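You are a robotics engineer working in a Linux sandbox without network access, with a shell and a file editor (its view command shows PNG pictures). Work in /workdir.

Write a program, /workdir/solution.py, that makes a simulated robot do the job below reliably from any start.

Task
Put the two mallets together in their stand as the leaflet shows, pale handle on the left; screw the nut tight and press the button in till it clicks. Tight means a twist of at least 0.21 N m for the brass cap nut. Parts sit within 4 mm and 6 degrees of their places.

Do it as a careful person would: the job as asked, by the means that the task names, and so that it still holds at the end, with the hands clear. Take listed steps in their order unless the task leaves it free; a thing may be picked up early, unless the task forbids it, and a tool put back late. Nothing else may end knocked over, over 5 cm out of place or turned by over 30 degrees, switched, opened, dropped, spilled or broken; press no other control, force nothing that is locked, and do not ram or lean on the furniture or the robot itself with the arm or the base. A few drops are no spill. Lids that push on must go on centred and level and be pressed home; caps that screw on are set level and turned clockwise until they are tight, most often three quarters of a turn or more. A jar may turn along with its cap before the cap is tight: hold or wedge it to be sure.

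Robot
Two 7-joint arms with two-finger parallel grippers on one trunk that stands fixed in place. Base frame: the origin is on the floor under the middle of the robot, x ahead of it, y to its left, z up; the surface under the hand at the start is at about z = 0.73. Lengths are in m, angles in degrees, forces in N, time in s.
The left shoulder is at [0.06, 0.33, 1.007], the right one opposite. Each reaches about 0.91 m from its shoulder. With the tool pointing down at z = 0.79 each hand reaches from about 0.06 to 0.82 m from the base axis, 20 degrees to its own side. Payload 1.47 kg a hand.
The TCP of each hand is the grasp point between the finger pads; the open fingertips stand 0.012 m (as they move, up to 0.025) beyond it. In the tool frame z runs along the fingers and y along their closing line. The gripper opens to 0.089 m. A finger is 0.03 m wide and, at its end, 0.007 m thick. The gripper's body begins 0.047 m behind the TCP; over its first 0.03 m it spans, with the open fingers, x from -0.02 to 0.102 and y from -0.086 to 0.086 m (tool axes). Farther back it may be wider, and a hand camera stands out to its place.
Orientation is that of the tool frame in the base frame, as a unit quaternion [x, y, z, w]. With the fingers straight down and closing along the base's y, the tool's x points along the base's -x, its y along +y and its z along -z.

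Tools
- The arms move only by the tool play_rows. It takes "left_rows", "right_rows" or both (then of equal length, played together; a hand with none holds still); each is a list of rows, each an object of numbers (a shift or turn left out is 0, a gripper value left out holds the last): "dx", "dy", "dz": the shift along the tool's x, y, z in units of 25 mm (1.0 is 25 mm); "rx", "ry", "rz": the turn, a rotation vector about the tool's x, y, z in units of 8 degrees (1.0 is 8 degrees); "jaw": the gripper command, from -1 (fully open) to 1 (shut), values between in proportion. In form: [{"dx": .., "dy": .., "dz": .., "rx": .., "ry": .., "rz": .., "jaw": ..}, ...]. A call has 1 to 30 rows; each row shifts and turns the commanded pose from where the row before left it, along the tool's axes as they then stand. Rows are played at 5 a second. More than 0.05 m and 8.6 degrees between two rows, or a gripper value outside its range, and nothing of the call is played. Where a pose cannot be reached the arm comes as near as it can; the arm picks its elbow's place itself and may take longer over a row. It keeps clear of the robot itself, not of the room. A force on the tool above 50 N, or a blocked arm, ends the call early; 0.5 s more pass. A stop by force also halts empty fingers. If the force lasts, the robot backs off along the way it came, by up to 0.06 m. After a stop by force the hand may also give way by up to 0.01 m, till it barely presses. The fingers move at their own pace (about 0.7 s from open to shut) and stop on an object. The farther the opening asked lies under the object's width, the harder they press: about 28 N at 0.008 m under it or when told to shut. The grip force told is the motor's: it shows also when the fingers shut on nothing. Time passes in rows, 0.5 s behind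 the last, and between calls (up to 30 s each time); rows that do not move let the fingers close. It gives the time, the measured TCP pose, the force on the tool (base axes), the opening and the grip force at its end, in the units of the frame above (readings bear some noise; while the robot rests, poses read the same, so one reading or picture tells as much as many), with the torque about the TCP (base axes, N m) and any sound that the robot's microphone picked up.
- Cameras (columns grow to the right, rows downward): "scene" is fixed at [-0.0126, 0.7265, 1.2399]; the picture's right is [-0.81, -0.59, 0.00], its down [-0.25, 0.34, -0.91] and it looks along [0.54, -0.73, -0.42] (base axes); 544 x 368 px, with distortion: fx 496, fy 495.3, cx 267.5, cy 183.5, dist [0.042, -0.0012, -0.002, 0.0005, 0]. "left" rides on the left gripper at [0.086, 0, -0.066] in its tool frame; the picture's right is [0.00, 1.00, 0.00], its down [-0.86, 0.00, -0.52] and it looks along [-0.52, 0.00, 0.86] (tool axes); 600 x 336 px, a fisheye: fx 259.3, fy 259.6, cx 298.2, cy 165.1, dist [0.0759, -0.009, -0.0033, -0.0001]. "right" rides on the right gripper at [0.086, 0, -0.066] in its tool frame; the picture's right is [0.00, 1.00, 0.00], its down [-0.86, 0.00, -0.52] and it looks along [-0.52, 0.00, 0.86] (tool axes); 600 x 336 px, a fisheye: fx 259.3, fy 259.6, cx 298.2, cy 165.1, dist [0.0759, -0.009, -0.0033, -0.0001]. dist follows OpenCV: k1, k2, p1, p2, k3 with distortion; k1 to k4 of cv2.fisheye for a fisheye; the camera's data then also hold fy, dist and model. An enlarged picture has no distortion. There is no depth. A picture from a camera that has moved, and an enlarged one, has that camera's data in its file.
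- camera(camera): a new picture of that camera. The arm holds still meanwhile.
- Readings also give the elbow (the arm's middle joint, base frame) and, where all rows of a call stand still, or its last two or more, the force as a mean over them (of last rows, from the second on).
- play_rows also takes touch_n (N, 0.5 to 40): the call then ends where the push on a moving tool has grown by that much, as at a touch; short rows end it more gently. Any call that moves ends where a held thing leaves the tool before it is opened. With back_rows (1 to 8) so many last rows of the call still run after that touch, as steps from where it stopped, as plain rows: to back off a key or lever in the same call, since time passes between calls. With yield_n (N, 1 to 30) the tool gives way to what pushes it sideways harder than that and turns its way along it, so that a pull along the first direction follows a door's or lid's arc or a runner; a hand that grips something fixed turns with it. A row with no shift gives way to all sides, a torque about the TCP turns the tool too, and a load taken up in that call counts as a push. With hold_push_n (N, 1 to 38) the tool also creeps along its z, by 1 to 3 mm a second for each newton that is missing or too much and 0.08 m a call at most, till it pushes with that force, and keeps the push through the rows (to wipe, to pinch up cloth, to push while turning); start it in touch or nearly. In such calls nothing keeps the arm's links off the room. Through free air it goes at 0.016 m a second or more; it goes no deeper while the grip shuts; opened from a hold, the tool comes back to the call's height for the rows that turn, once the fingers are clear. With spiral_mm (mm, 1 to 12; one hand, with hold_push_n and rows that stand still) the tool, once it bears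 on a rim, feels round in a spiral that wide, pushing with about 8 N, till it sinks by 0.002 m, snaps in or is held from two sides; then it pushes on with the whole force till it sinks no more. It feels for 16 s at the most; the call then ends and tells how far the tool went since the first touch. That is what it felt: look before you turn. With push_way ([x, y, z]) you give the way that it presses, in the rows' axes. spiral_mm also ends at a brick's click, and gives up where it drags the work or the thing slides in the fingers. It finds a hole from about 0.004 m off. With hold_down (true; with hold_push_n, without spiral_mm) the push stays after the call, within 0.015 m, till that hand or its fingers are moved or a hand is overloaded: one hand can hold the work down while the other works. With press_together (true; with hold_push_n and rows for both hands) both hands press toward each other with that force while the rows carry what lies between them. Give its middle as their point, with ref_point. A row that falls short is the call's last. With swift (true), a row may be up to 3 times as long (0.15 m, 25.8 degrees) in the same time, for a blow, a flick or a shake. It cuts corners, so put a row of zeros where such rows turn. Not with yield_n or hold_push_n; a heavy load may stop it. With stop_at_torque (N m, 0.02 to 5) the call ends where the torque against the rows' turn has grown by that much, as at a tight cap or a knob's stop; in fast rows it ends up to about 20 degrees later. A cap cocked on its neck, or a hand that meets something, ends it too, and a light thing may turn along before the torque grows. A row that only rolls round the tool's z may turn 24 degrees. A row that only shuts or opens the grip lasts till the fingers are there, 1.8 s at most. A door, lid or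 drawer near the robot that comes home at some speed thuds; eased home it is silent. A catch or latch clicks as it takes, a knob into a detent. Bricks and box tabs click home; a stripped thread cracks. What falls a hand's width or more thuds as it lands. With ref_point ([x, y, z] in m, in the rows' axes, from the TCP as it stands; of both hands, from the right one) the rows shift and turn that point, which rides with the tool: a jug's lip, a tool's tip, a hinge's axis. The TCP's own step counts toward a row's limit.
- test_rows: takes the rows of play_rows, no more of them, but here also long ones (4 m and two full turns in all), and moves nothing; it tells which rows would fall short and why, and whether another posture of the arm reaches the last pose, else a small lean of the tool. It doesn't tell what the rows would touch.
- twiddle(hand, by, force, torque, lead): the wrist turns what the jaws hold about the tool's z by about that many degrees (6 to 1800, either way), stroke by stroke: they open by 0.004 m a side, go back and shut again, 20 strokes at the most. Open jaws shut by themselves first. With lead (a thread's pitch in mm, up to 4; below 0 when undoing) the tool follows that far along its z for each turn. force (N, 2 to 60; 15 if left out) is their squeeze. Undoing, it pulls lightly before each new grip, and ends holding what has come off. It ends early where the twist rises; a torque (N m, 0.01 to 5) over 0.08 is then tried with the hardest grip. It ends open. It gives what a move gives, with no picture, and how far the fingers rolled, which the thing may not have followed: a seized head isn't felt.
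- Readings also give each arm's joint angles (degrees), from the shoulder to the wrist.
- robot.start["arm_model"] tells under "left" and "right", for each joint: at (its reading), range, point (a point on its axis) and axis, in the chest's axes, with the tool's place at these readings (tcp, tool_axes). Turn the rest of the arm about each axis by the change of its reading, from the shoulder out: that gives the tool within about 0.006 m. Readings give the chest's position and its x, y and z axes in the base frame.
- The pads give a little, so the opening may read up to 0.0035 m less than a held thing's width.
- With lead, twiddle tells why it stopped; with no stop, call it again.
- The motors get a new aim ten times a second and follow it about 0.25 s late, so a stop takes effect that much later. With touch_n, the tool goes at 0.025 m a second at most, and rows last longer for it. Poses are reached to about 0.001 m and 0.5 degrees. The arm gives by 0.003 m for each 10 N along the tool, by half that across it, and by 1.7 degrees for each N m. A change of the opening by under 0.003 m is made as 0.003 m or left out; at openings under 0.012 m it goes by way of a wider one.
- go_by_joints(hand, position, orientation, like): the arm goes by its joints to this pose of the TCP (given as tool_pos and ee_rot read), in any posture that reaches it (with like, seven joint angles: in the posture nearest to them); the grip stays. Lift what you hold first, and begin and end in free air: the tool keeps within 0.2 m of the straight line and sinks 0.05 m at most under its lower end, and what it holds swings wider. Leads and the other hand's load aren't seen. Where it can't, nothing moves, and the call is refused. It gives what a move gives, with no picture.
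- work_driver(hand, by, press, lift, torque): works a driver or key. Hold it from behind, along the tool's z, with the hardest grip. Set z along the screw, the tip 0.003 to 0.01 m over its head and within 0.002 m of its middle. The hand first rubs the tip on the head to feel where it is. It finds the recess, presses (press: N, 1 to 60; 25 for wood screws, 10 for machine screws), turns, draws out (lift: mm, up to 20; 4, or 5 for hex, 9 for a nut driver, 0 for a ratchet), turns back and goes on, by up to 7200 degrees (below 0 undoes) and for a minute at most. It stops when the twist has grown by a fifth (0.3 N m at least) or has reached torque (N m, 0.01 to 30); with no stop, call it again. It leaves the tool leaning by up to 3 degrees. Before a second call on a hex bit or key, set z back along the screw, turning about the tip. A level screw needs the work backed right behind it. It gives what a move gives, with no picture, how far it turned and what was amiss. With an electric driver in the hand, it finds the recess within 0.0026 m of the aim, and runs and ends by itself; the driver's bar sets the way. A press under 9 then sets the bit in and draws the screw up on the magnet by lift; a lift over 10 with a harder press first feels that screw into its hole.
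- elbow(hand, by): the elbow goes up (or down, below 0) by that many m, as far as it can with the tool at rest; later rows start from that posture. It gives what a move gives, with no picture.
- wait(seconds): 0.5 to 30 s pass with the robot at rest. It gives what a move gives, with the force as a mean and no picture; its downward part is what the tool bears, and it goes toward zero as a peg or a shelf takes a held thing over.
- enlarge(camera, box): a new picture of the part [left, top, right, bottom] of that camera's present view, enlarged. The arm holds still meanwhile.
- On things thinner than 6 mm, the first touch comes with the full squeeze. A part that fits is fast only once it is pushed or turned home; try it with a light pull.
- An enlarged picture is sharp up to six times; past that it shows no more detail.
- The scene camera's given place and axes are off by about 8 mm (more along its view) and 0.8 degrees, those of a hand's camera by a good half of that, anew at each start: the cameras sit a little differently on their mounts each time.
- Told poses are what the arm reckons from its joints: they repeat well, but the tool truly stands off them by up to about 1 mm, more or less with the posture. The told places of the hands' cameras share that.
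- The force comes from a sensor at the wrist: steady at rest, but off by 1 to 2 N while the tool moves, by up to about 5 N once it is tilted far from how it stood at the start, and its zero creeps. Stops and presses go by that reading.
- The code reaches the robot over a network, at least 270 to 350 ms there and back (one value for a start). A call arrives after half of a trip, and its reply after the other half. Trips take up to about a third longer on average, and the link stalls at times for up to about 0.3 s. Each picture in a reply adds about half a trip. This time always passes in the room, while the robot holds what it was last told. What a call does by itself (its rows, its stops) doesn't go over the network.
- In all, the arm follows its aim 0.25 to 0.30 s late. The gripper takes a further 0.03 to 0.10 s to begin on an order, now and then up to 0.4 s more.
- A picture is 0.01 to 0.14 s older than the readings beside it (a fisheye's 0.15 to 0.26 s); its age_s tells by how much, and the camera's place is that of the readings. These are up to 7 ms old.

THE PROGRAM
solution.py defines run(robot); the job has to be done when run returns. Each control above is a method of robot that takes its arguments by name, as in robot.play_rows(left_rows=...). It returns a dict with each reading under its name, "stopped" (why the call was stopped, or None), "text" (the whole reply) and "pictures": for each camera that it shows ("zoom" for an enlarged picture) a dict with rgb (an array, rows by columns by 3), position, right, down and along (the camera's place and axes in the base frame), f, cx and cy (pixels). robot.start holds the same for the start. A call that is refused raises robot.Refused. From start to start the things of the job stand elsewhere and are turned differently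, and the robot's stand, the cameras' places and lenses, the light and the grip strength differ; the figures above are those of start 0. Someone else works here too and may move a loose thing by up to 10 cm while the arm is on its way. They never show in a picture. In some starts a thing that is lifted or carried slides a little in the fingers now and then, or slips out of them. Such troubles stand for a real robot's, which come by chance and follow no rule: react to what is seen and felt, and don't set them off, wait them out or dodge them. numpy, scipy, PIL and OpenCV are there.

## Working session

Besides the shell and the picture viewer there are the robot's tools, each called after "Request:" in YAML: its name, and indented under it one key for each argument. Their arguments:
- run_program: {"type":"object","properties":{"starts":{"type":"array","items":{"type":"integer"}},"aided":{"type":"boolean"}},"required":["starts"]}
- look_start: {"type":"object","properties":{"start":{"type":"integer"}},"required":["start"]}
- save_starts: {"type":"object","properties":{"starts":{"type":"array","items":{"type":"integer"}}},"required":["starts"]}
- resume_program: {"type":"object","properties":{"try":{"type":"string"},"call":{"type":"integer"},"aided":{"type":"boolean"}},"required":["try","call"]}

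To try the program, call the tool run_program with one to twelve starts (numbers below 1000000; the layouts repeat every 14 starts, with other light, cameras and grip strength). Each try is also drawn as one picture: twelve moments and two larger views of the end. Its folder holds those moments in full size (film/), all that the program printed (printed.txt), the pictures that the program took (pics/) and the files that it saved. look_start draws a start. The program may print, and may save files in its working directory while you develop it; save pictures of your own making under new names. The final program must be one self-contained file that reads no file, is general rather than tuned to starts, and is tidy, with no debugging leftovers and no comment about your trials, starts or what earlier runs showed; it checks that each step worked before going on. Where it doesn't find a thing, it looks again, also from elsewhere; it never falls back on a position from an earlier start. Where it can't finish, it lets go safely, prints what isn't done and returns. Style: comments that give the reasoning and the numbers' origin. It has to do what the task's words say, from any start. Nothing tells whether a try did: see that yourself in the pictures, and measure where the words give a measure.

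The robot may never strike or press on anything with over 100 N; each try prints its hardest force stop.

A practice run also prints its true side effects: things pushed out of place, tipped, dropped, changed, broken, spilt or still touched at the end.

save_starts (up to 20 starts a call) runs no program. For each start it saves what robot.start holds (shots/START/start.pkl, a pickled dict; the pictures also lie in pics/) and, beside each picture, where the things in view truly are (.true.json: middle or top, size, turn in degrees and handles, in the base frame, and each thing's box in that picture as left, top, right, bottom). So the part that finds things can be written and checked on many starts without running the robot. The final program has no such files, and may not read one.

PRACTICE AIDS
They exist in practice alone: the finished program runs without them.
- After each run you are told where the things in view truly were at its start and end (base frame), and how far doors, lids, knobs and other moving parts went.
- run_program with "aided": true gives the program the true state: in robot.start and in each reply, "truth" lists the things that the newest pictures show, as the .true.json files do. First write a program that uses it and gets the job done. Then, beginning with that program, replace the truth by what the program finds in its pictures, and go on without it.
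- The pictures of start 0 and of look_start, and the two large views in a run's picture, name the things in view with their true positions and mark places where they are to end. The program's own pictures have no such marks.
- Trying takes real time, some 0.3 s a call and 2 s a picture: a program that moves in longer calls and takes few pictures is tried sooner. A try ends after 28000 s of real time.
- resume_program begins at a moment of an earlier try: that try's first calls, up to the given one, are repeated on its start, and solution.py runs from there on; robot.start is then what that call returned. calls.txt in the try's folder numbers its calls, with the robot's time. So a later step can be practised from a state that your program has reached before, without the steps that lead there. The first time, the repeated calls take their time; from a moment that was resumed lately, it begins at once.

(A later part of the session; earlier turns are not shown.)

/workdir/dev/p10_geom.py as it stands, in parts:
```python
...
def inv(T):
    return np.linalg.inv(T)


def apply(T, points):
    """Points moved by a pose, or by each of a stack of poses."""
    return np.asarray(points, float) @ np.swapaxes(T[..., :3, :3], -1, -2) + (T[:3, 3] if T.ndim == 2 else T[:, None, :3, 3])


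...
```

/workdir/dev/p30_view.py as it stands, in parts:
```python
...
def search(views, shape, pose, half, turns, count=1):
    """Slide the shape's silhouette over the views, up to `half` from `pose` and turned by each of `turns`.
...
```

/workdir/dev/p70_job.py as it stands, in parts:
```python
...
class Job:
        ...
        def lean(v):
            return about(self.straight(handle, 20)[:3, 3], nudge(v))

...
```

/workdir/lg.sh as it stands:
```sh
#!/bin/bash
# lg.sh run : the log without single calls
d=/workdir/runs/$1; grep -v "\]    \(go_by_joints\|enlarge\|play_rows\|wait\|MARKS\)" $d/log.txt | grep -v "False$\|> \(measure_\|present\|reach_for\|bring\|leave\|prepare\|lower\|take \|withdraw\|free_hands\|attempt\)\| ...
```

```bash
cd /workdir; for s in 31 32 35 38; do echo == $s; ./lg.sh 032_start$s 190 | sed -n '/> do button/,$p' | grep "LOAD\|STACK brown\|lower\|prepare\|SETB\|EXAM" | head -16; done
```

```text
== 31
[263 745s] < prepare plan(1.79 right tilt 0 at [ 0. -0. 34.7])
[267 759s] EXAMINE button mark 1.53 (c0.80 e0.73) moved [ 0.1 0.8 -0.4] err [0.1 1.5 0.1] tilt 0
[274 773s] LOAD button mark 1.17 (c0.41 e0.83) [-1.6 -0.1 1.4 0. -0.9 -0. ] 1 err [-1.3 0.5 -2. ] tilt 0
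[275 773s] STACK brown handle True mark 1.39 (c0.85 e0.57) [ 0.1 0.6 -0.7 0.1 0.3 -0.1] [0.47 0. 0.57] [] lean [ 0.23 -0.11] err [ 0.1 1.4 -1.2] tilt 0
[279 783s] < lower -0.0016
[282 786s] STACK brown handle True mark 1.31 (c0.64 e0.67) [ 1.5 0.2 -0.6 0. -0.1 -0. ] [0.64 0. 0.51] [6.4] lean [-0.13 -0.04] err [ 0.5 1.2 -0.1] tilt 1
[292 813s] STACK brown handle True mark 1.43 (c0.68 e0.75) [ 1.1 0.9 -1. 0.2 0. -0.1] [0.52 0. 0.48] [1.] lean [ 0. -0.17] err [ 0.5 0.5 -0.8] tilt 0
[303 838s] STACK brown handle True mark 1.50 (c0.77 e0.73) [ 2.4 -0.9 -0.8 -0.1 -0.4 -0.2] [0.59 0.79 0.49] [0.4] lean [-0.38 0.05] err [ 0.8 -0.7 -1.3] tilt 0
== 32
[251 709s] < prepare plan(3.26 left tilt 15 at [-10.5 -0. 36.1])
[258 735s] EXAMINE button mark 1.48 (c0.77 e0.71) moved [ 0.1 -0.4 -0.5] err [ 0.1 -0. 0. ] tilt 0
[269 752s] LOAD button mark 1.16 (c0.42 e0.81) [-0.6 -0.4 -0.3 -0.1 2.9 -0. ] 1 err [ 0.5 -0.3 -0.7] tilt 1
[270 752s] STACK brown handle True mark 1.45 (c0.86 e0.61) [ 0. 0.5 -1.2 0. 0.1 -0.6] [0.4 0. 0.61] [] lean [0.04 0.01] err [ 0.6 0.1 -1.6] tilt 0
[276 764s] < lower 0.0036
[279 767s] LOAD button mark 1.18 (c0.43 e0.82) [-0.2 0.1 0.1 -0.1 -0. -0. ] 1 err [ 0.1 0.1 -0.3] tilt 3
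[280 767s] STACK brown handle True mark 1.44 (c0.89 e0.58) [-1.2 1. -1.1 0.1 0.2 -1.3] [0.37 0. 0.58] [] lean [ 0.19 -0.09] err [-0.2 0.4 -1.5] tilt 0
[284 776s] < lower 0.0038
[287 778s] LOAD button mark 1.16 (c0.42 e0.79) [ 0. -0.4 0.2 -0. 0.1 -0. ] 1 err [ 0.4 0.5 -0.8] tilt 3
[288 778s] STACK brown handle True mark 1.44 (c0.89 e0.58) [-1.2 0.8 -1.2 0. 0.1 -1.3] [0.33 0. 0.58] [] lean [ 0.09 -0. ] err [ 0.5 0.4 -1.6] tilt 0
[291 787s] < lower 0.0030
[294 790s] LOAD button mark 1.18 (c0.43 e0.81) [ 0.4 1.1 0.1 -0.1 -0.1 -0. ] 1 err [ 1. 0.2 -1.1] tilt 3
[295 790s] STACK brown handle True mark 1.44 (c0.88 e0.59) [-1. 0.3 -1.2 0. 0.1 -1.3] [0.35 0. 0.59] [] lean [ 0.08 -0.02] err [-0.3 -0.2 -1.6] tilt 0
[300 800s] < lower 0.0036
[301 802s] < SETBACK bring the button does not go into its place
[315 825s] STACK brown handle False mark 0.06 (c0.00 e0.20) [ 1.7 -0.2 -0.9 0. -0.6 -1.7] [0.51 0.52 0.56] [1.8] lean [ 0.08 -0.02] err [ 79.8 46.8 173.9] tilt 0
== 35
[293 842s] < prepare plan(1.71 left tilt 0 at [ 0. -0. 34.7])
[298 863s] EXAMINE button mark 1.49 (c0.74 e0.75) moved [-0. -2. -0.4] err [-0. -1.4 0.1] tilt 0
[309 881s] LOAD button mark 1.16 (c0.46 e0.72) [-2.9 -0.4 2.4 -0.2 -1.3 -0. ] 1 err [-1.7 0.4 -3. ] tilt 0
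[310 881s] STACK brown handle True mark 1.42 (c0.85 e0.59) [ 0.5 -0.2 -0.9 -0.1 0.1 -0.3] [0.44 0. 0.59] [] lean [0.11 0.03] err [ 0.1 -1. -1.3] tilt 0
[315 892s] < lower 0.0043
[319 896s] LOAD button mark 1.18 (c0.46 e0.75) [ 0.2 -0.1 -1. -0. 0.1 -0. ] 1 err [-1.7 0.1 -3.2] tilt 2
[320 896s] STACK brown handle True mark 1.40 (c0.86 e0.57) [ 0.5 -0.3 -0.9 -0. 0.1 -0.2] [0.46 0. 0.57] [] lean [ 0.06 -0.02] err [-0.1 -1.2 -1.3] tilt 0
[324 906s] < lower 0.0052
[328 912s] LOAD button mark 1.14 (c0.44 e0.74) [-0.2 0.6 0.6 -0.2 0.1 -0. ] 1 err [-1.6 0.5 -2.6] tilt 1
[329 912s] STACK brown handle True mark 1.40 (c0.86 e0.57) [ 0.5 -0. -0.9 -0. 0.1 -0.2] [0.45 0. 0.57] [] lean [ 0.05 -0.01] err [-0.1 -0.9 -1.3] tilt 0
[336 925s] < lower 0.0045
[340 929s] LOAD button mark 1.15 (c0.44 e0.74) [-0.2 -1. -0.1 0.1 0.1 -0. ] 1 err [-1.9 0.8 -2.8] tilt 2
[341 929s] STACK brown handle True mark 1.40 (c0.85 e0.57) [ 0.6 0.1 -0.8 0. 0. 0.1] [0.44 0. 0.57] [] lean [ 0.04 -0.04] err [-0. -0.8 -1.2] tilt 0
[345 939s] < lower 0.0044
[346 940s] < SETBACK bring the button does not go into its place
[361 966s] STACK brown handle False mark 0.13 (c0.02 e0.20) [ 2.1 0.5 -1.8 0.1 -0.4 0.1] [0.61 0.72 0.53] [1.3] lean [ 0.04 -0.04] err [134. -99.8 174.3] tilt 0
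== 38
[226 693s] < prepare plan(2.13 right tilt 15 at [-10.5 -0. 36.1])
[231 714s] EXAMINE button mark 1.56 (c0.80 e0.76) moved [-0.5 -0.2 -0.1] err [-0.3 0. 0.4] tilt 0
[238 726s] LOAD button mark 1.12 (c0.34 e0.91) [-0.5 0.4 -0.3 0. 2.3 -0. ] 1 err [-0.4 -0.3 -0.1] tilt 0
[239 726s] STACK brown handle True mark 1.43 (c0.84 e0.61) [ 0.2 0.3 -0.6 0.3 -0.3 0.2] [0.47 0. 0.61] [] lean [-0.37 -0.3 ] err [-0.2 -0.7 -1. ] tilt 0
[246 738s] < lower 0.0034
[249 740s] LOAD button mark 1.12 (c0.34 e0.92) [ 0.7 -0.5 0.1 0.1 0.2 0. ] 1 err [ 0.5 -0.1 0.1] tilt 2
[250 740s] STACK brown handle True mark 1.38 (c0.83 e0.57) [-0.8 -0. -0.7 0.2 -0.1 0.1] [0.45 0. 0.57] [] lean [-0.13 -0.15] err [-0.5 -0.7 -1.1] tilt 0
[257 753s] < lower 0.0052
[260 755s] LOAD button mark 1.18 (c0.37 e0.93) [-0.9 0.3 -0. -0. 0.2 -0. ] 1 err [-0.1 -0.5 -0.3] tilt 2
[261 755s] STACK brown handle True mark 1.38 (c0.84 e0.57) [-0.8 -0.7 -0.6 0.2 -0.2 -0.3] [0.43 0. 0.57] [] lean [-0.23 -0.19] err [-0.8 -0.4 -1. ] tilt 0
[268 768s] < lower 0.0041
[271 771s] LOAD button mark 1.15 (c0.36 e0.93) [0.3 0.3 0.4 0.1 0.1 0. ] 1 err [-0. -0.4 -0.5] tilt 2
[272 771s] STACK brown handle True mark 1.37 (c0.84 e0.56) [-0.5 -0.4 -0.6 0.2 -0.2 -0.6] [0.42 0. 0.56] [] lean [-0.25 -0.21] err [-0.6 -0.2 -1. ] tilt 0
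[275 779s] < lower 0.0027
[276 780s] < SETBACK bring the button does not go into its place
[291 813s] STACK brown handle False mark 0.15 (c0.03 e0.18) [ 2.4 0.6 -0.1 0.3 -0.6 -0.2] [0.5 0.68 0.5 ] [1.7] lean [-0.25 -0.21] err [ 13.3 118.7 174.5] tilt 0
```

```bash
cd /workdir; for s in 32 35 38 31; do echo == $s; sed -n '/> do button/,$p' runs/032_start$s/log.txt | grep -B2 "< lower" | grep -v "^--" | sed 's/  */ /g; s/cpu[0-9]*//; s/stopped in row/row/; s/: the force on.*//; s/(left hand)\|(right hand)//' | cut -c1-170 | head -12; done; for r in runs/02[459]_* runs/03*; do echo -n "${r:5} "; sed -n '/> do button/,$p' $r/log.txt | grep "< lower" | sed 's/.*lower//' | head -8 | tr '\n' ' '; echo; done
```

```text
== 32
[275 762s ] play_rows left {'left_rows': 1} [0.6268 0.0585 0.9582] F [0.5, -0.6, -0.4] M [0.13, 0.06, -0.02] gap 0.0277 27.8 
[276 764s ] play_rows left {'left_rows': 4, 'touch_n': 4} [0.6272 0.0578 0.9516] F [0.6, -0.7, 0.2] M [0.15, 0.06, -0.02] gap 0.0277 27.9 row 4 
[276 764s ] < lower 0.0036
[283 774s ] play_rows left {'left_rows': 1} [0.6261 0.058 0.9585] F [0.5, -0.6, -0.2] M [0.13, 0.06, -0.01] gap 0.0277 28.2 
[284 776s ] play_rows left {'left_rows': 4, 'touch_n': 4} [0.6263 0.0583 0.9521] F [0.7, -0.6, 0.1] M [0.11, 0.07, -0.03] gap 0.0277 27.7 row 4 
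[284 776s ] < lower 0.0038
[290 785s ] play_rows left {'left_rows': 1} [0.6256 0.0582 0.958 ] F [0.5, -0.7, 0.0] M [0.15, 0.06, -0.01] gap 0.0277 27.8 
[291 787s ] play_rows left {'left_rows': 4, 'touch_n': 4} [0.6254 0.0583 0.9514] F [1.0, -0.6, 0.3] M [0.11, 0.1, -0.03] gap 0.0277 28.3 row 4 
[291 787s ] < lower 0.0030
[299 799s ] play_rows left {'left_rows': 1} [0.6261 0.0589 0.9584] F [0.3, -0.5, 0.3] M [0.12, 0.05, -0.02] gap 0.0277 28.2 
[300 800s ] play_rows left {'left_rows': 4, 'touch_n': 4} [0.6262 0.058 0.952 ] F [0.7, -0.5, 0.7] M [0.12, 0.04, -0.01] gap 0.0277 28.0 row 4 
[300 800s ] < lower 0.0036
== 35
[314 890s ] play_rows left {'left_rows': 1} [0.6265 0.0069 0.9576] F [0.5, 0.4, 1.0] M [-0.05, 0.12, 0.0] gap 0.0275 27.9 
[315 892s ] play_rows left {'left_rows': 4, 'touch_n': 4} [0.6263 0.0065 0.9522] F [0.8, 0.5, 1.2] M [-0.05, 0.17, 0.0] gap 0.0275 27.9 row 4 
[315 892s ] < lower 0.0043
[323 905s ] play_rows left {'left_rows': 1} [0.626 0.0064 0.9571] F [0.6, 0.5, 0.5] M [-0.08, 0.12, 0.01] gap 0.0275 27.6 
[324 906s ] play_rows left {'left_rows': 4, 'touch_n': 4} [0.6266 0.0065 0.9521] F [0.7, 0.6, 0.5] M [-0.09, 0.13, 0.0] gap 0.0275 27.8 row 4 
[324 906s ] < lower 0.0052
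[335 923s ] play_rows left {'left_rows': 1} [0.6259 0.0068 0.9577] F [1.0, 0.4, 0.4] M [-0.06, 0.17, 0.01] gap 0.0275 28.1 
[336 925s ] play_rows left {'left_rows': 4, 'touch_n': 4} [0.6266 0.0069 0.952 ] F [0.6, 0.4, 0.7] M [-0.08, 0.15, 0.0] gap 0.0275 28.0 row 4 
[336 925s ] < lower 0.0045
[344 938s ] play_rows left {'left_rows': 1} [0.6264 0.0062 0.9573] F [0.9, 0.5, 0.7] M [-0.08, 0.18, 0.0] gap 0.0275 28.6 
[345 939s ] play_rows left {'left_rows': 4, 'touch_n': 4} [0.6272 0.0063 0.9519] F [0.2, 0.1, 0.9] M [-0.05, 0.09, 0.0] gap 0.0275 28.2 row 4 
[345 939s ] < lower 0.0044
== 38
[245 736s ] play_rows right {'right_rows': 1} [0.576 0.0607 0.9579] F [-0.8, -0.1, 0.0] M [-0.01, -0.08, -0.03] gap 0.0281 28.1 
[246 738s ] play_rows right {'right_rows': 4, 'touch_n': 4} [0.5761 0.0608 0.952 ] F [-0.4, -0.1, -0.5] M [0.01, -0.05, -0.03] gap 0.0281 27.2 row 4 
[246 738s ] < lower 0.0034
[256 751s ] play_rows right {'right_rows': 1} [0.5762 0.0594 0.9585] F [-0.8, 0.2, -0.1] M [-0.04, -0.1, -0.04] gap 0.0281 27.4 
[257 753s ] play_rows right {'right_rows': 4, 'touch_n': 4} [0.5758 0.0598 0.9537] F [-0.6, 0.1, -0.5] M [0.0, -0.09, -0.03] gap 0.0281 27.7 row 3 
[257 753s ] < lower 0.0052
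[267 766s ] play_rows right {'right_rows': 1} [0.5762 0.0591 0.9595] F [-0.1, 0.3, -0.1] M [-0.07, -0.02, -0.04] gap 0.0281 28.0 
[268 768s ] play_rows right {'right_rows': 4, 'touch_n': 4} [0.5755 0.0602 0.9529] F [-0.6, 0.0, -0.7] M [0.01, -0.1, -0.03] gap 0.0281 27.4 row 4 
[268 768s ] < lower 0.0041
[274 778s ] play_rows right {'right_rows': 1} [0.5756 0.0603 0.9591] F [-0.3, 0.3, -0.1] M [-0.05, -0.03, -0.03] gap 0.0281 27.4 
[275 779s ] play_rows right {'right_rows': 4, 'touch_n': 4} [0.576 0.0606 0.9518] F [-0.7, 0.0, -0.8] M [-0.01, -0.1, -0.03] gap 0.0281 28.0 row 4 
[275 779s ] < lower 0.0027
== 31
[278 781s ] play_rows right {'right_rows': 1} [0.6264 0.0105 0.957 ] F [-0.2, -0.7, 0.6] M [0.08, -0.05, 0.0] gap 0.0276 28.0 
[279 783s ] play_rows right {'right_rows': 4, 'touch_n': 4} [0.6272 0.0107 0.9454] F [-0.6, -0.7, 1.1] M [0.07, -0.06, 0.0] gap 0.0276 28.2 row 4 
[279 783s ] < lower -0.0016
024_start2  -0.0001 
024_start3  0.0001 
024_start4  0.0033  0.0023 
024_start5 
025_start0  -0.0011 
025_start10  0.0019 
025_start11  0.0015 
025_start13  -0.0011 
025_start6  -0.0043 
025_start7  0.0020 
025_start8  0.0026  0.0041  0.0019 
025_start9  0.0003 
029_start28  0.0024 
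029_start30 
030_start30 
031_start30  0.0006 
032_start31  -0.0016 
032_start32  0.0036  0.0038  0.0030  0.0036  0.0035  0.0042  0.0032  0.0034 
032_start33  0.0036  0.0011 
032_start34  0.0028  0.0020 
032_start35  0.0043  0.0052  0.0045  0.0044  0.0051  -0.0005 
032_start36  0.0031  0.0026  0.0038  0.0025  0.0027  0.0021  -0.0002  0.0034 
032_start37  0.0027  0.0016 
032_start38  0.0034  0.0052  0.0041  0.0027  0.0033  0.0029  0.0029  0.0030 
```

```bash
cd /workdir; for r in runs/02[459]_* runs/03[12]*; do echo -n "${r:5} "; ./lg.sh ${r:5} 250 | sed -n '/> do button/,$p' | python3 -c "
import sys,re
L=sys.stdin.read().split('\n'); plan=load=st=None
for i,l in enumerate(L):
    if '< prepare' in l: plan=re.search(r'(\w+ tilt \d+)',l); plan=plan and plan[1]
    if 'LOAD' in l: load=l.split('err')[-1]
    if 'STACK' in l: st=l.split('err')[-1]
    if '< lower' in l and 'STACK' in L[i+1] and 'True' in L[i+1]:
        m=re.search(r'\] \[([-\d. ]+)\] lean.*err(.*)',L[i+1]); print(plan,'short',l.split()[-1],'load',load,'stack',st,'-> up',m[1],m[2],end='')
print()"; done; ./lg.sh 032_start36 180 | sed -n '/does not show in its/,$p' | grep -v "\] \(pale\|brown\|first\|second\|dark\|cap\|cross\|fitt\)" | head -40
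```

```text
024_start2 right tilt 15 short -0.0001 load  [-0. 0.4 -0.1] tilt 1 stack  [-1. 1.3 -0.8] tilt 0 -> up 5.4  [-1.3 1.1 -0.7] tilt 1
024_start3 right tilt 0 short 0.0001 load  [-0.8 -1.3 -1.1] tilt 2 stack  [ 0.6 -1.3 -0.5] tilt 0 -> up 8.8  [ 1.2 -1.4 -0.4] tilt 2
024_start4 left tilt 15 short 0.0023 load  [ 0.4 -1.5 -1. ] tilt 2 stack  [-0.2 -1.8 -1.4] tilt 0 -> up 5.7  [ 0. -0.5 -2.3] tilt 2
024_start5 
025_start0 right tilt 0 short -0.0011 load  [-2.5 1.4 -2.5] tilt 0 stack  [-1. 1.7 -0.8] tilt 0 -> up 6.5  [-0.5 1.2 -1. ] tilt 1
025_start10 right tilt 15 short 0.0019 load  [-0.1 1.3 1.3] tilt 1 stack  [-0. 0.4 0.4] tilt 0 -> up 5.1  [-1.2 0.2 0.1] tilt 2
025_start11 left tilt 15 short 0.0015 load  [ 0.1 -1. 0.2] tilt 1 stack  [-0.6 -1. -0.9] tilt 0 -> up 6.3  [-1.6 -0.7 -1.3] tilt 2
025_start13 left tilt 0 short -0.0011 load  [-2.3 0.8 -2.3] tilt 0 stack  [-0.4 -0.4 -1.1] tilt 0 -> up 7.3  [-0.6 -0.4 -0.4] tilt 1
025_start6 
025_start7 left tilt 0 short 0.0020 load  [-0.7 1.7 -1.8] tilt 1 stack  [ 0.4 -0.3 -1.3] tilt 0 -> up 9.4  [ 0.7 0.1 -0.8] tilt 2
025_start8 left tilt 0 short 0.0019 load  [-2.1 1.8 -2.1] tilt 1 stack  [-0.8 0.4 -0.9] tilt 0 -> up 7.7  [-1.9 2.2 -4.7] tilt 13
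025_start9 right tilt 0 short 0.0003 load  [-0.5 0.5 -0.9] tilt 0 stack  [-0.8 0.3 -0.9] tilt 0 -> up 6.7  [-0.7 0.2 -0.7] tilt 1
029_start28 right tilt 0 short 0.0024 load  [-0.5 0.1 -0.7] tilt 0 stack  [-0.5 1.2 -0.5] tilt 0 -> up 9.3  [-0.7 0.5 -0.9] tilt 1
029_start30 
031_start30 right tilt 15 short 0.0006 load  [-0.2 -0.3 -0.4] tilt 1 stack  [-0.7 -0.7 -1.1] tilt 180 -> up 5.6  [-1.1 -0.1 -2.2] tilt 2
032_start31 right tilt 0 short -0.0016 load  [-1.3 0.5 -2. ] tilt 0 stack  [ 0.1 1.4 -1.2] tilt 0 -> up 6.4  [ 0.5 1.2 -0.1] tilt 1
032_start32 left tilt 15 short 0.0018 load  [ 0.2 0.3 -1.1] tilt 3 stack  [-0.2 0.5 -1.5] tilt 0 -> up 5.5  [-0.3 1.3 -2.6] tilt 3
032_start33 right tilt 0 short 0.0011 load  [-1.2 0.4 -0. ] tilt 0 stack  [-1.3 0.2 -0.3] tilt 0 -> up 5.7  [-1. 0.7 -0.3] tilt 0
032_start34 right tilt 15 short 0.0020 load  [-0.2 -0.3 0.9] tilt 2 stack  [-0.5 -0.6 -0.4] tilt 0 -> up 7.4  [-0.7 -1.5 -1. ] tilt 2
032_start35 left tilt 0 short -0.0005 load  [-1.8 1.2 -3.1] tilt 1 stack  [-0.4 -0.9 -1.4] tilt 0 -> up 8.2  [ 0.3 -0.9 -0.8] tilt 2
032_start36 right tilt 20 short 0.0012 load  [ 0. -0.4 -0.7] tilt 2 stack  [-0.2 -0.1 -1.6] tilt 0 -> up 5.6  [ 0.5 0.6 -2.7] tilt 3
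032_start37 right tilt 0 short 0.0016 load  [-1. -0. -1.8] tilt 1 stack  [ 0.1 0.7 -0.8] tilt 0 -> up 11.  [ 0.4 -0.1 -0.9] tilt 1
032_start38 right tilt 15 short 0.0019 load  [-2.2 -0.9 -1.1] tilt 1 stack  [-0.6 -0.8 -0.8] tilt 0 -> up 10.2  [-0.8 -0.3 0.2] tilt 1
[505 1362s] < SETBACK leave the button does not show in its place
[506 1373s] > inspect
[512 1384s] STACK pale handle True mark 1.31 (c0.64 e0.67) [-0.4 -0.2 0.6 -0.1 -0. 0. ] [0.8 0.79 0.77] [-0.3] lean [-0.02 0. ] err [-0.3 -0.3 0.5] tilt 0
[513 1384s] STACK brown handle False mark 0.24 (c0.05 e0.30) [ 1.7 -0.3 -0.6 -0.1 -0.4 1. ] [0.48 0.58 0.56] [7.1] lean [-0.26 -0.08] err [-136.3 107.1 181.8] tilt 180
[513 1384s] > unmount button
[514 1384s] STACK brown handle True mark 1.37 (c0.82 e0.58) [ 1.6 -0.3 -0.6 -0.1 -0.4 1. ] [0.5 0.61 0.58] [] lean [-0.35 0.04] err [ 1. -0.3 -1.1] tilt 0
[514 1384s] > take_stock
[531 1436s] button (([0.8112, 0.0036, 0.7424]), 180, 180, ' err [0.2 0.6 0.4] tilt 180')
[531 1436s] > do button
[531 1436s] > detour button seat(button [0.6759 0.1097 0.9109]) <class 'contextlib.nullcontext'> inf
[531 1436s] < detour (plan(5.69 left tilt 60 at [ 3.2 0. 13.5]), seat(button [0.5235 0.088 0.7499]))
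[535 1472s] EXAMINE button mark 1.45 (c0.85 e0.62) moved [-0.1 -0.7 0. ] err [ 0. -0.1 0.4] tilt 180
[542 1484s] > put_down left seat(button [0.5235 0.088 0.7499])
[546 1494s] LOAD button mark 1.21 (c0.49 e0.75) [-4.3 0.2 1.8 0.2 12. 0.3] 55 err [ 5.3 0.9 -1.1] tilt 90
[549 1505s] LOAD button mark 1.23 (c0.49 e0.78) [-0.4 -0.2 -0.4 -0.1 0.4 -0.1] 1 err [5.1 0.4 0.1] tilt 78
[554 1512s] < lower -0.0002
[556 1515s] < prepare plan(4.46 right tilt 0 at [25.5 0. 17.2])
[562 1528s] EXAMINE button mark 0.76 (c0.55 e0.26) moved [-9.9 -2.5 -0. ] err [0.1 0.5 2.9] tilt 53
[562 1528s] < SETBACK reach_for the button is not where it was seen
[563 1531s] > inspect
[570 1544s] STACK pale handle True mark 1.31 (c0.64 e0.67) [-0.8 -0.7 0.9 -0.1 -0. 0. ] [0.81 0.78 0.77] [-0.3] lean [-0.02 0.03] err [-0.7 -0.8 0.8] tilt 0
[571 1544s] STACK brown handle False mark 0.17 (c0.03 e0.27) [ 1.5 -0.4 -0.4 -0.1 -0.3 1. ] [0.55 0.59 0.56] [1.8] lean [-0.35 0.04] err [149.8 24.7 175.4] tilt 53
[571 1544s] > unmount button
[572 1544s] STACK brown handle True mark 1.37 (c0.81 e0.58) [ 1.6 -0.4 -0.4 -0.1 -0.3 1. ] [0.49 0.61 0.58] [] lean [-0.35 0.04] err [ 0.9 -0.5 -0.9] tilt 0
[572 1544s] > take_stock
[588 1595s] button (([ 0.5253, -0.5633, 0.7425]), 0, 0, ' err [ -0.7 -648.3 1.5] tilt 53')
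[588 1595s] > do button
[588 1595s] < prepare plan(2.81 right tilt 30 at [-18.8 -0. 34.4])
[593 1633s] EXAMINE button mark 0.61 (c0.54 e0.17) moved [-1.9 -7. -0. ] err [ -2.6 -655.3 1.5] tilt 53
[593 1633s] < SETBACK reach_for the button is not where it was seen
[594 1636s] > inspect
[600 1646s] STACK pale handle True mark 1.29 (c0.63 e0.66) [-0.8 0. 0.1 -0. -0. -0. ] [0.81 0.78 0.77] [-0.3] lean [-0.01 -0.02] err [-0.7 -0.2 0. ] tilt 0
[601 1646s] STACK brown handle False mark 0.21 (c0.04 e0.29) [ 1.9 -0.1 -0.8 -0.1 -0.4 1. ] [0.52 0.57 0.57] [7.1] lean [-0.35 0.04] err [149.8 24.5 175.6] tilt 53
[601 1646s] > unmount button
[602 1646s] STACK brown handle True mark 1.38 (c0.82 e0.58) [ 1.8 -0.1 -0.8 -0.1 -0.4 1. ] [0.5 0.59 0.58] [] lean [-0.35 0.01] err [ 1.2 -0.2 -1.3] tilt 0
[602 1646s] > take_stock
[621 1700s] button (([0.5268, 0.0854, 0.7412]), -13, 55, ' err [0.8 0.4 0.2] tilt 53')
[621 1700s] > do button
[621 1700s] < prepare plan(2.51 right tilt 20 at [-26.9 -0. 21.8])
[626 1739s] EXAMINE button mark 1.51 (c0.82 e0.70) moved [-0.3 -0.6 0. ] err [ 0.5 -0.2 0.2] tilt 53
```

```bash
cd /workdir; cat > solution.py <<'E'
import numpy as np
from scipy.spatial.transform import Rotation
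def run(robot):
    r=robot.start; s='left' if r['left_gripper_force']>10 else 'right'
    def show(tag,r):
        t=robot.camera(camera=s)['truth']
        print(tag,r['time_s'],r[s+'_tool_pos'],r[s+'_wrist_force'],r.get('stopped'),r.get('heard'),[(u['name'][:9],u.get('centre'),u.get('tilt')) for u in t if 'button' in u['name'] or 'cross' in u['name']])
    show('start',r)
    down=[float(v) for v in Rotation.from_quat(r[s+'_ee_rot']).inv().apply([0,0,-1])]
    r=robot.play_rows(**{s+'_rows':[{}]*10},hold_push_n=8,push_way=down,yield_n=2); show('press',r)
    r=robot.play_rows(**{s+'_rows':[{}]*10},hold_push_n=10,push_way=down,spiral_mm=5); show('spiral',r); print(r['text'][:500])
E
```

```text
(no output)
```

Request:
resume_program:
  try: "032_start35"
  call: 315
  aided: true

```text
start 35: the program ran to its end; ended at 901 s after 5 calls; force stops 0; side effects: joiner button is still touched; picture: runs/033_start35/film.png
truly, at the start (base frame, m): pale studded handle middle [0.558, 0.259, 0.758], turned -90.0 degrees; brass ferrule middle [0.457, -0.059, 0.757], turned -72.0 degrees; dark tapered head middle [0.606, -0.137, 0.767], turned 38.0 degrees; brown bored handle middle [0.539, 0.329, 0.758], turned -90.0 degrees; brass ferrule middle [0.473, -0.107, 0.757], turned -72.0 degrees; pale cross head middle [0.744, -0.256, 0.753], turned 79.0 degrees; brass cap nut middle [0.487, -0.151, 0.758], turned -72.0 degrees; dark wooden button middle [0.573, -0.014, 0.742], turned -10.0 degrees; fittings block middle [0.479, -0.128, 0.74], turned -72.0 degrees; handle cradle middle [0.519, 0.294, 0.741], turned -90.0 degrees; pale segment middle [0.547, -0.519, 0.741], turned -82.0 degrees; pale segment middle [0.475, -0.519, 0.741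], turned -80.0 degrees; red segment middle [0.547, -0.597, 0.741], turned -115.0 degrees; pale segment middle [0.475, -0.597, 0.741], turned -106.0 degrees; clear press plate middle [0.687, -0.6, 0.742], turned -90.0 degrees
truly, at the end (base frame, m): pale studded handle middle [0.625, 0.13, 0.847], turned -43.0 degrees; brass ferrule middle [0.625, 0.129, 0.865], turned -172.0 degrees; dark tapered head middle [0.625, 0.129, 0.909], turned -63.0 degrees; brown bored handle middle [0.624, 0.008, 0.828], turned -45.0 degrees; brass ferrule middle [0.624, 0.007, 0.865], turned -71.0 degrees; pale cross head middle [0.623, 0.006, 0.895], turned 91.0 degrees; brass cap nut middle [0.625, 0.13, 0.955], turned -100.0 degrees; dark wooden button middle [0.625, 0.003, 0.931], turned 2.0 degrees; mallet leaflet middle [0.848, 0.061, 0.863], turned -86.0 degrees; fittings block middle [0.479, -0.128, 0.74], turned -72.0 degrees; pale segment middle [0.475, -0.519, 0.741], turned -80.0 degrees; handle cradle middle [0.519, 0.294, 0.741], turned -90.0 degrees; pale segment middle [0.547, -0.519, 0.741], turned -82.0 degrees; pale segment middle [0.475, -0.597, 0.741], turned -106.0 degrees; red segment middle [0.547, -0.597, 0.741], turned -115.0 degrees
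start 879.6 [0.6271, 0.007, 0.9521] [0.8, 0.5, 1.2] stopped in row 4 (left hand): the force on the tool changed by as much as was asked; the commanded pose now lies on the row's line, as far along as the tool got None [('pale cros', [0.625, 0.01, 0.895], 0), ('dark wood', [0.628, 0.008, 0.931], 2)]
press 883.1 [0.6276, 0.0069, 0.952] [0.4, 0.1, 7.7] None None [('pale cros', [0.626, 0.01, 0.895], 0), ('dark wood', [0.628, 0.008, 0.931], 2)]
spiral 900.7 [0.6249, 0.0024, 0.952] [1.8, 1.2, 8.6] None None [('pale cros', [0.623, 0.006, 0.895], 2), ('dark wood', [0.625, 0.003, 0.931], 2)]
time_s: 900.7
left_tool_pos: [0.6249, 0.0024, 0.952]
left_ee_rot: [0.921, -0.389, 0.019, 0.002]
left_wrist_force: [1.8, 1.2, 8.6]
left_mean force: [0.67, 0.3, 8.6]
left_moment: [-0.01, 0.08, 0.01]
left_finger_gap: 0.0275
left_gripper_force: 27.8
left_joint angles: [29.5, 36.7, 1.0, 68.5, -0.7, 72.6, -15.3]
left_elbow: [0.248, 0.2219, 1.211]
right_tool_pos: [0.3599, -0.3602, 1.0601]
right_ee_rot: [0.985, -0.001, 0.173, 0.0]
right_wrist_force: [0.3, 0.6, 0.4]
right_mean force: [0.5, 0.53, 0.5]
rig
```

Request:
resume_program:
  try: "032_start32"
  call: 276
  aided: true

```text
start 32: the program ran to its end; ended at 786 s after 5 calls; force stops 0; side effects: joiner button is still touched; picture: runs/034_start32/film.png
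truly, at the start (base frame, m): pale studded handle middle [0.532, 0.348, 0.758], turned -91.0 degrees; brass ferrule middle [0.621, -0.121, 0.757], turned -114.0 degrees; dark tapered head middle [0.713, -0.173, 0.767], turned -48.0 degrees; brown bored handle middle [0.514, 0.418, 0.758], turned -91.0 degrees; brass ferrule middle [0.6, -0.167, 0.757], turned -114.0 degrees; pale cross head middle [0.459, -0.022, 0.753], turned 65.0 degrees; brass cap nut middle [0.581, -0.21, 0.758], turned -114.0 degrees; dark wooden button middle [0.546, 0.012, 0.742], turned 24.0 degrees; fittings block middle [0.591, -0.187, 0.74], turned -114.0 degrees; pale segment middle [0.547, -0.469, 0.741], turned -82.0 degrees; pale segment middle [0.475, -0.469, 0.741], turned -80.0 degrees; red segment middle [0.547, -0.547, 0.741], turned -115.0 degrees; handle cradle middle [0.493, 0.383, 0.741], turned -91.0 degrees; pale segment middle [0.475, -0.547, 0.741], turned -106.0 degrees; clear press plate middle [0.687, -0.55, 0.742], turned -90.0 degrees; pale segment middle [0.547, -0.625, 0.741], turned -108.0 degrees
truly, at the end (base frame, m): pale studded handle middle [0.625, 0.179, 0.847], turned -22.0 degrees; brass ferrule middle [0.625, 0.179, 0.865], turned 169.0 degrees; dark tapered head middle [0.625, 0.179, 0.909], turned -97.0 degrees; brown bored handle middle [0.626, 0.057, 0.829], turned -47.0 degrees; brass ferrule middle [0.626, 0.056, 0.865], turned -118.0 degrees; pale cross head middle [0.626, 0.055, 0.895], turned 87.0 degrees; brass cap nut middle [0.625, 0.179, 0.955], turned -131.0 degrees; dark wooden button middle [0.627, 0.054, 0.923], turned 23.0 degrees; mallet leaflet middle [0.835, 0.214, 0.863], turned -85.0 degrees; fittings block middle [0.591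, -0.187, 0.74], turned -114.0 degrees; pale segment middle [0.475, -0.469, 0.741], turned -80.0 degrees; pale segment middle [0.547, -0.469, 0.741], turned -82.0 degrees; pale segment middle [0.475, -0.547, 0.741], turned -106.0 degrees; red segment middle [0.547, -0.547, 0.741], turned -115.0 degrees; handle cradle middle [0.493, 0.383, 0.741], turned -91.0 degrees; dark segment middle [0.475, -0.625, 0.741], turned -91.0 degrees
start 764.1 [0.6272, 0.0578, 0.9516] [0.6, -0.7, 0.2] stopped in row 4 (left hand): the force on the tool changed by as much as was asked; the commanded pose now lies on the row's line, as far along as the tool got None [('pale cros', [0.624, 0.06, 0.895], 0), ('dark wood', [0.625, 0.06, 0.928], 3)]
press 767.5 [0.6284, 0.0571, 0.9505] [-0.1, -0.8, 7.5] None None [('pale cros', [0.625, 0.059, 0.895], 0), ('dark wood', [0.626, 0.059, 0.926], 3)]
spiral 785.3 [0.629, 0.0524, 0.9469] [0.9, 1.0, 8.1] None None [('pale cros', [0.626, 0.055, 0.895], 2), ('dark wood', [0.627, 0.054, 0.923], 2)]
time_s: 785.3
left_tool_pos: [0.629, 0.0524, 0.9469]
left_ee_rot: [0.916, -0.387, 0.1, 0.039]
left_wrist_force: [0.9, 1.0, 8.1]
left_mean force: [0.49, -0.64, 7.96]
left_moment: [0.26, 0.08, -0.02]
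left_finger_gap: 0.0277
left_gripper_force: 27.6
left_joint angles: [23.8, 24.0, 1.2, 92.0, 4.5, 52.5, -23.3]
left_elbow: [0.213, 0.2622, 1.2528]
right_tool_pos: [0.3598, -0.3596, 1.0601]
right_ee_rot: [0.985, 0.0, 0.172, -0.001]
right_wrist_force: [-0.1, 0.1, -0.3]
right_mean force: [-0.14, 0.04, -0.
```

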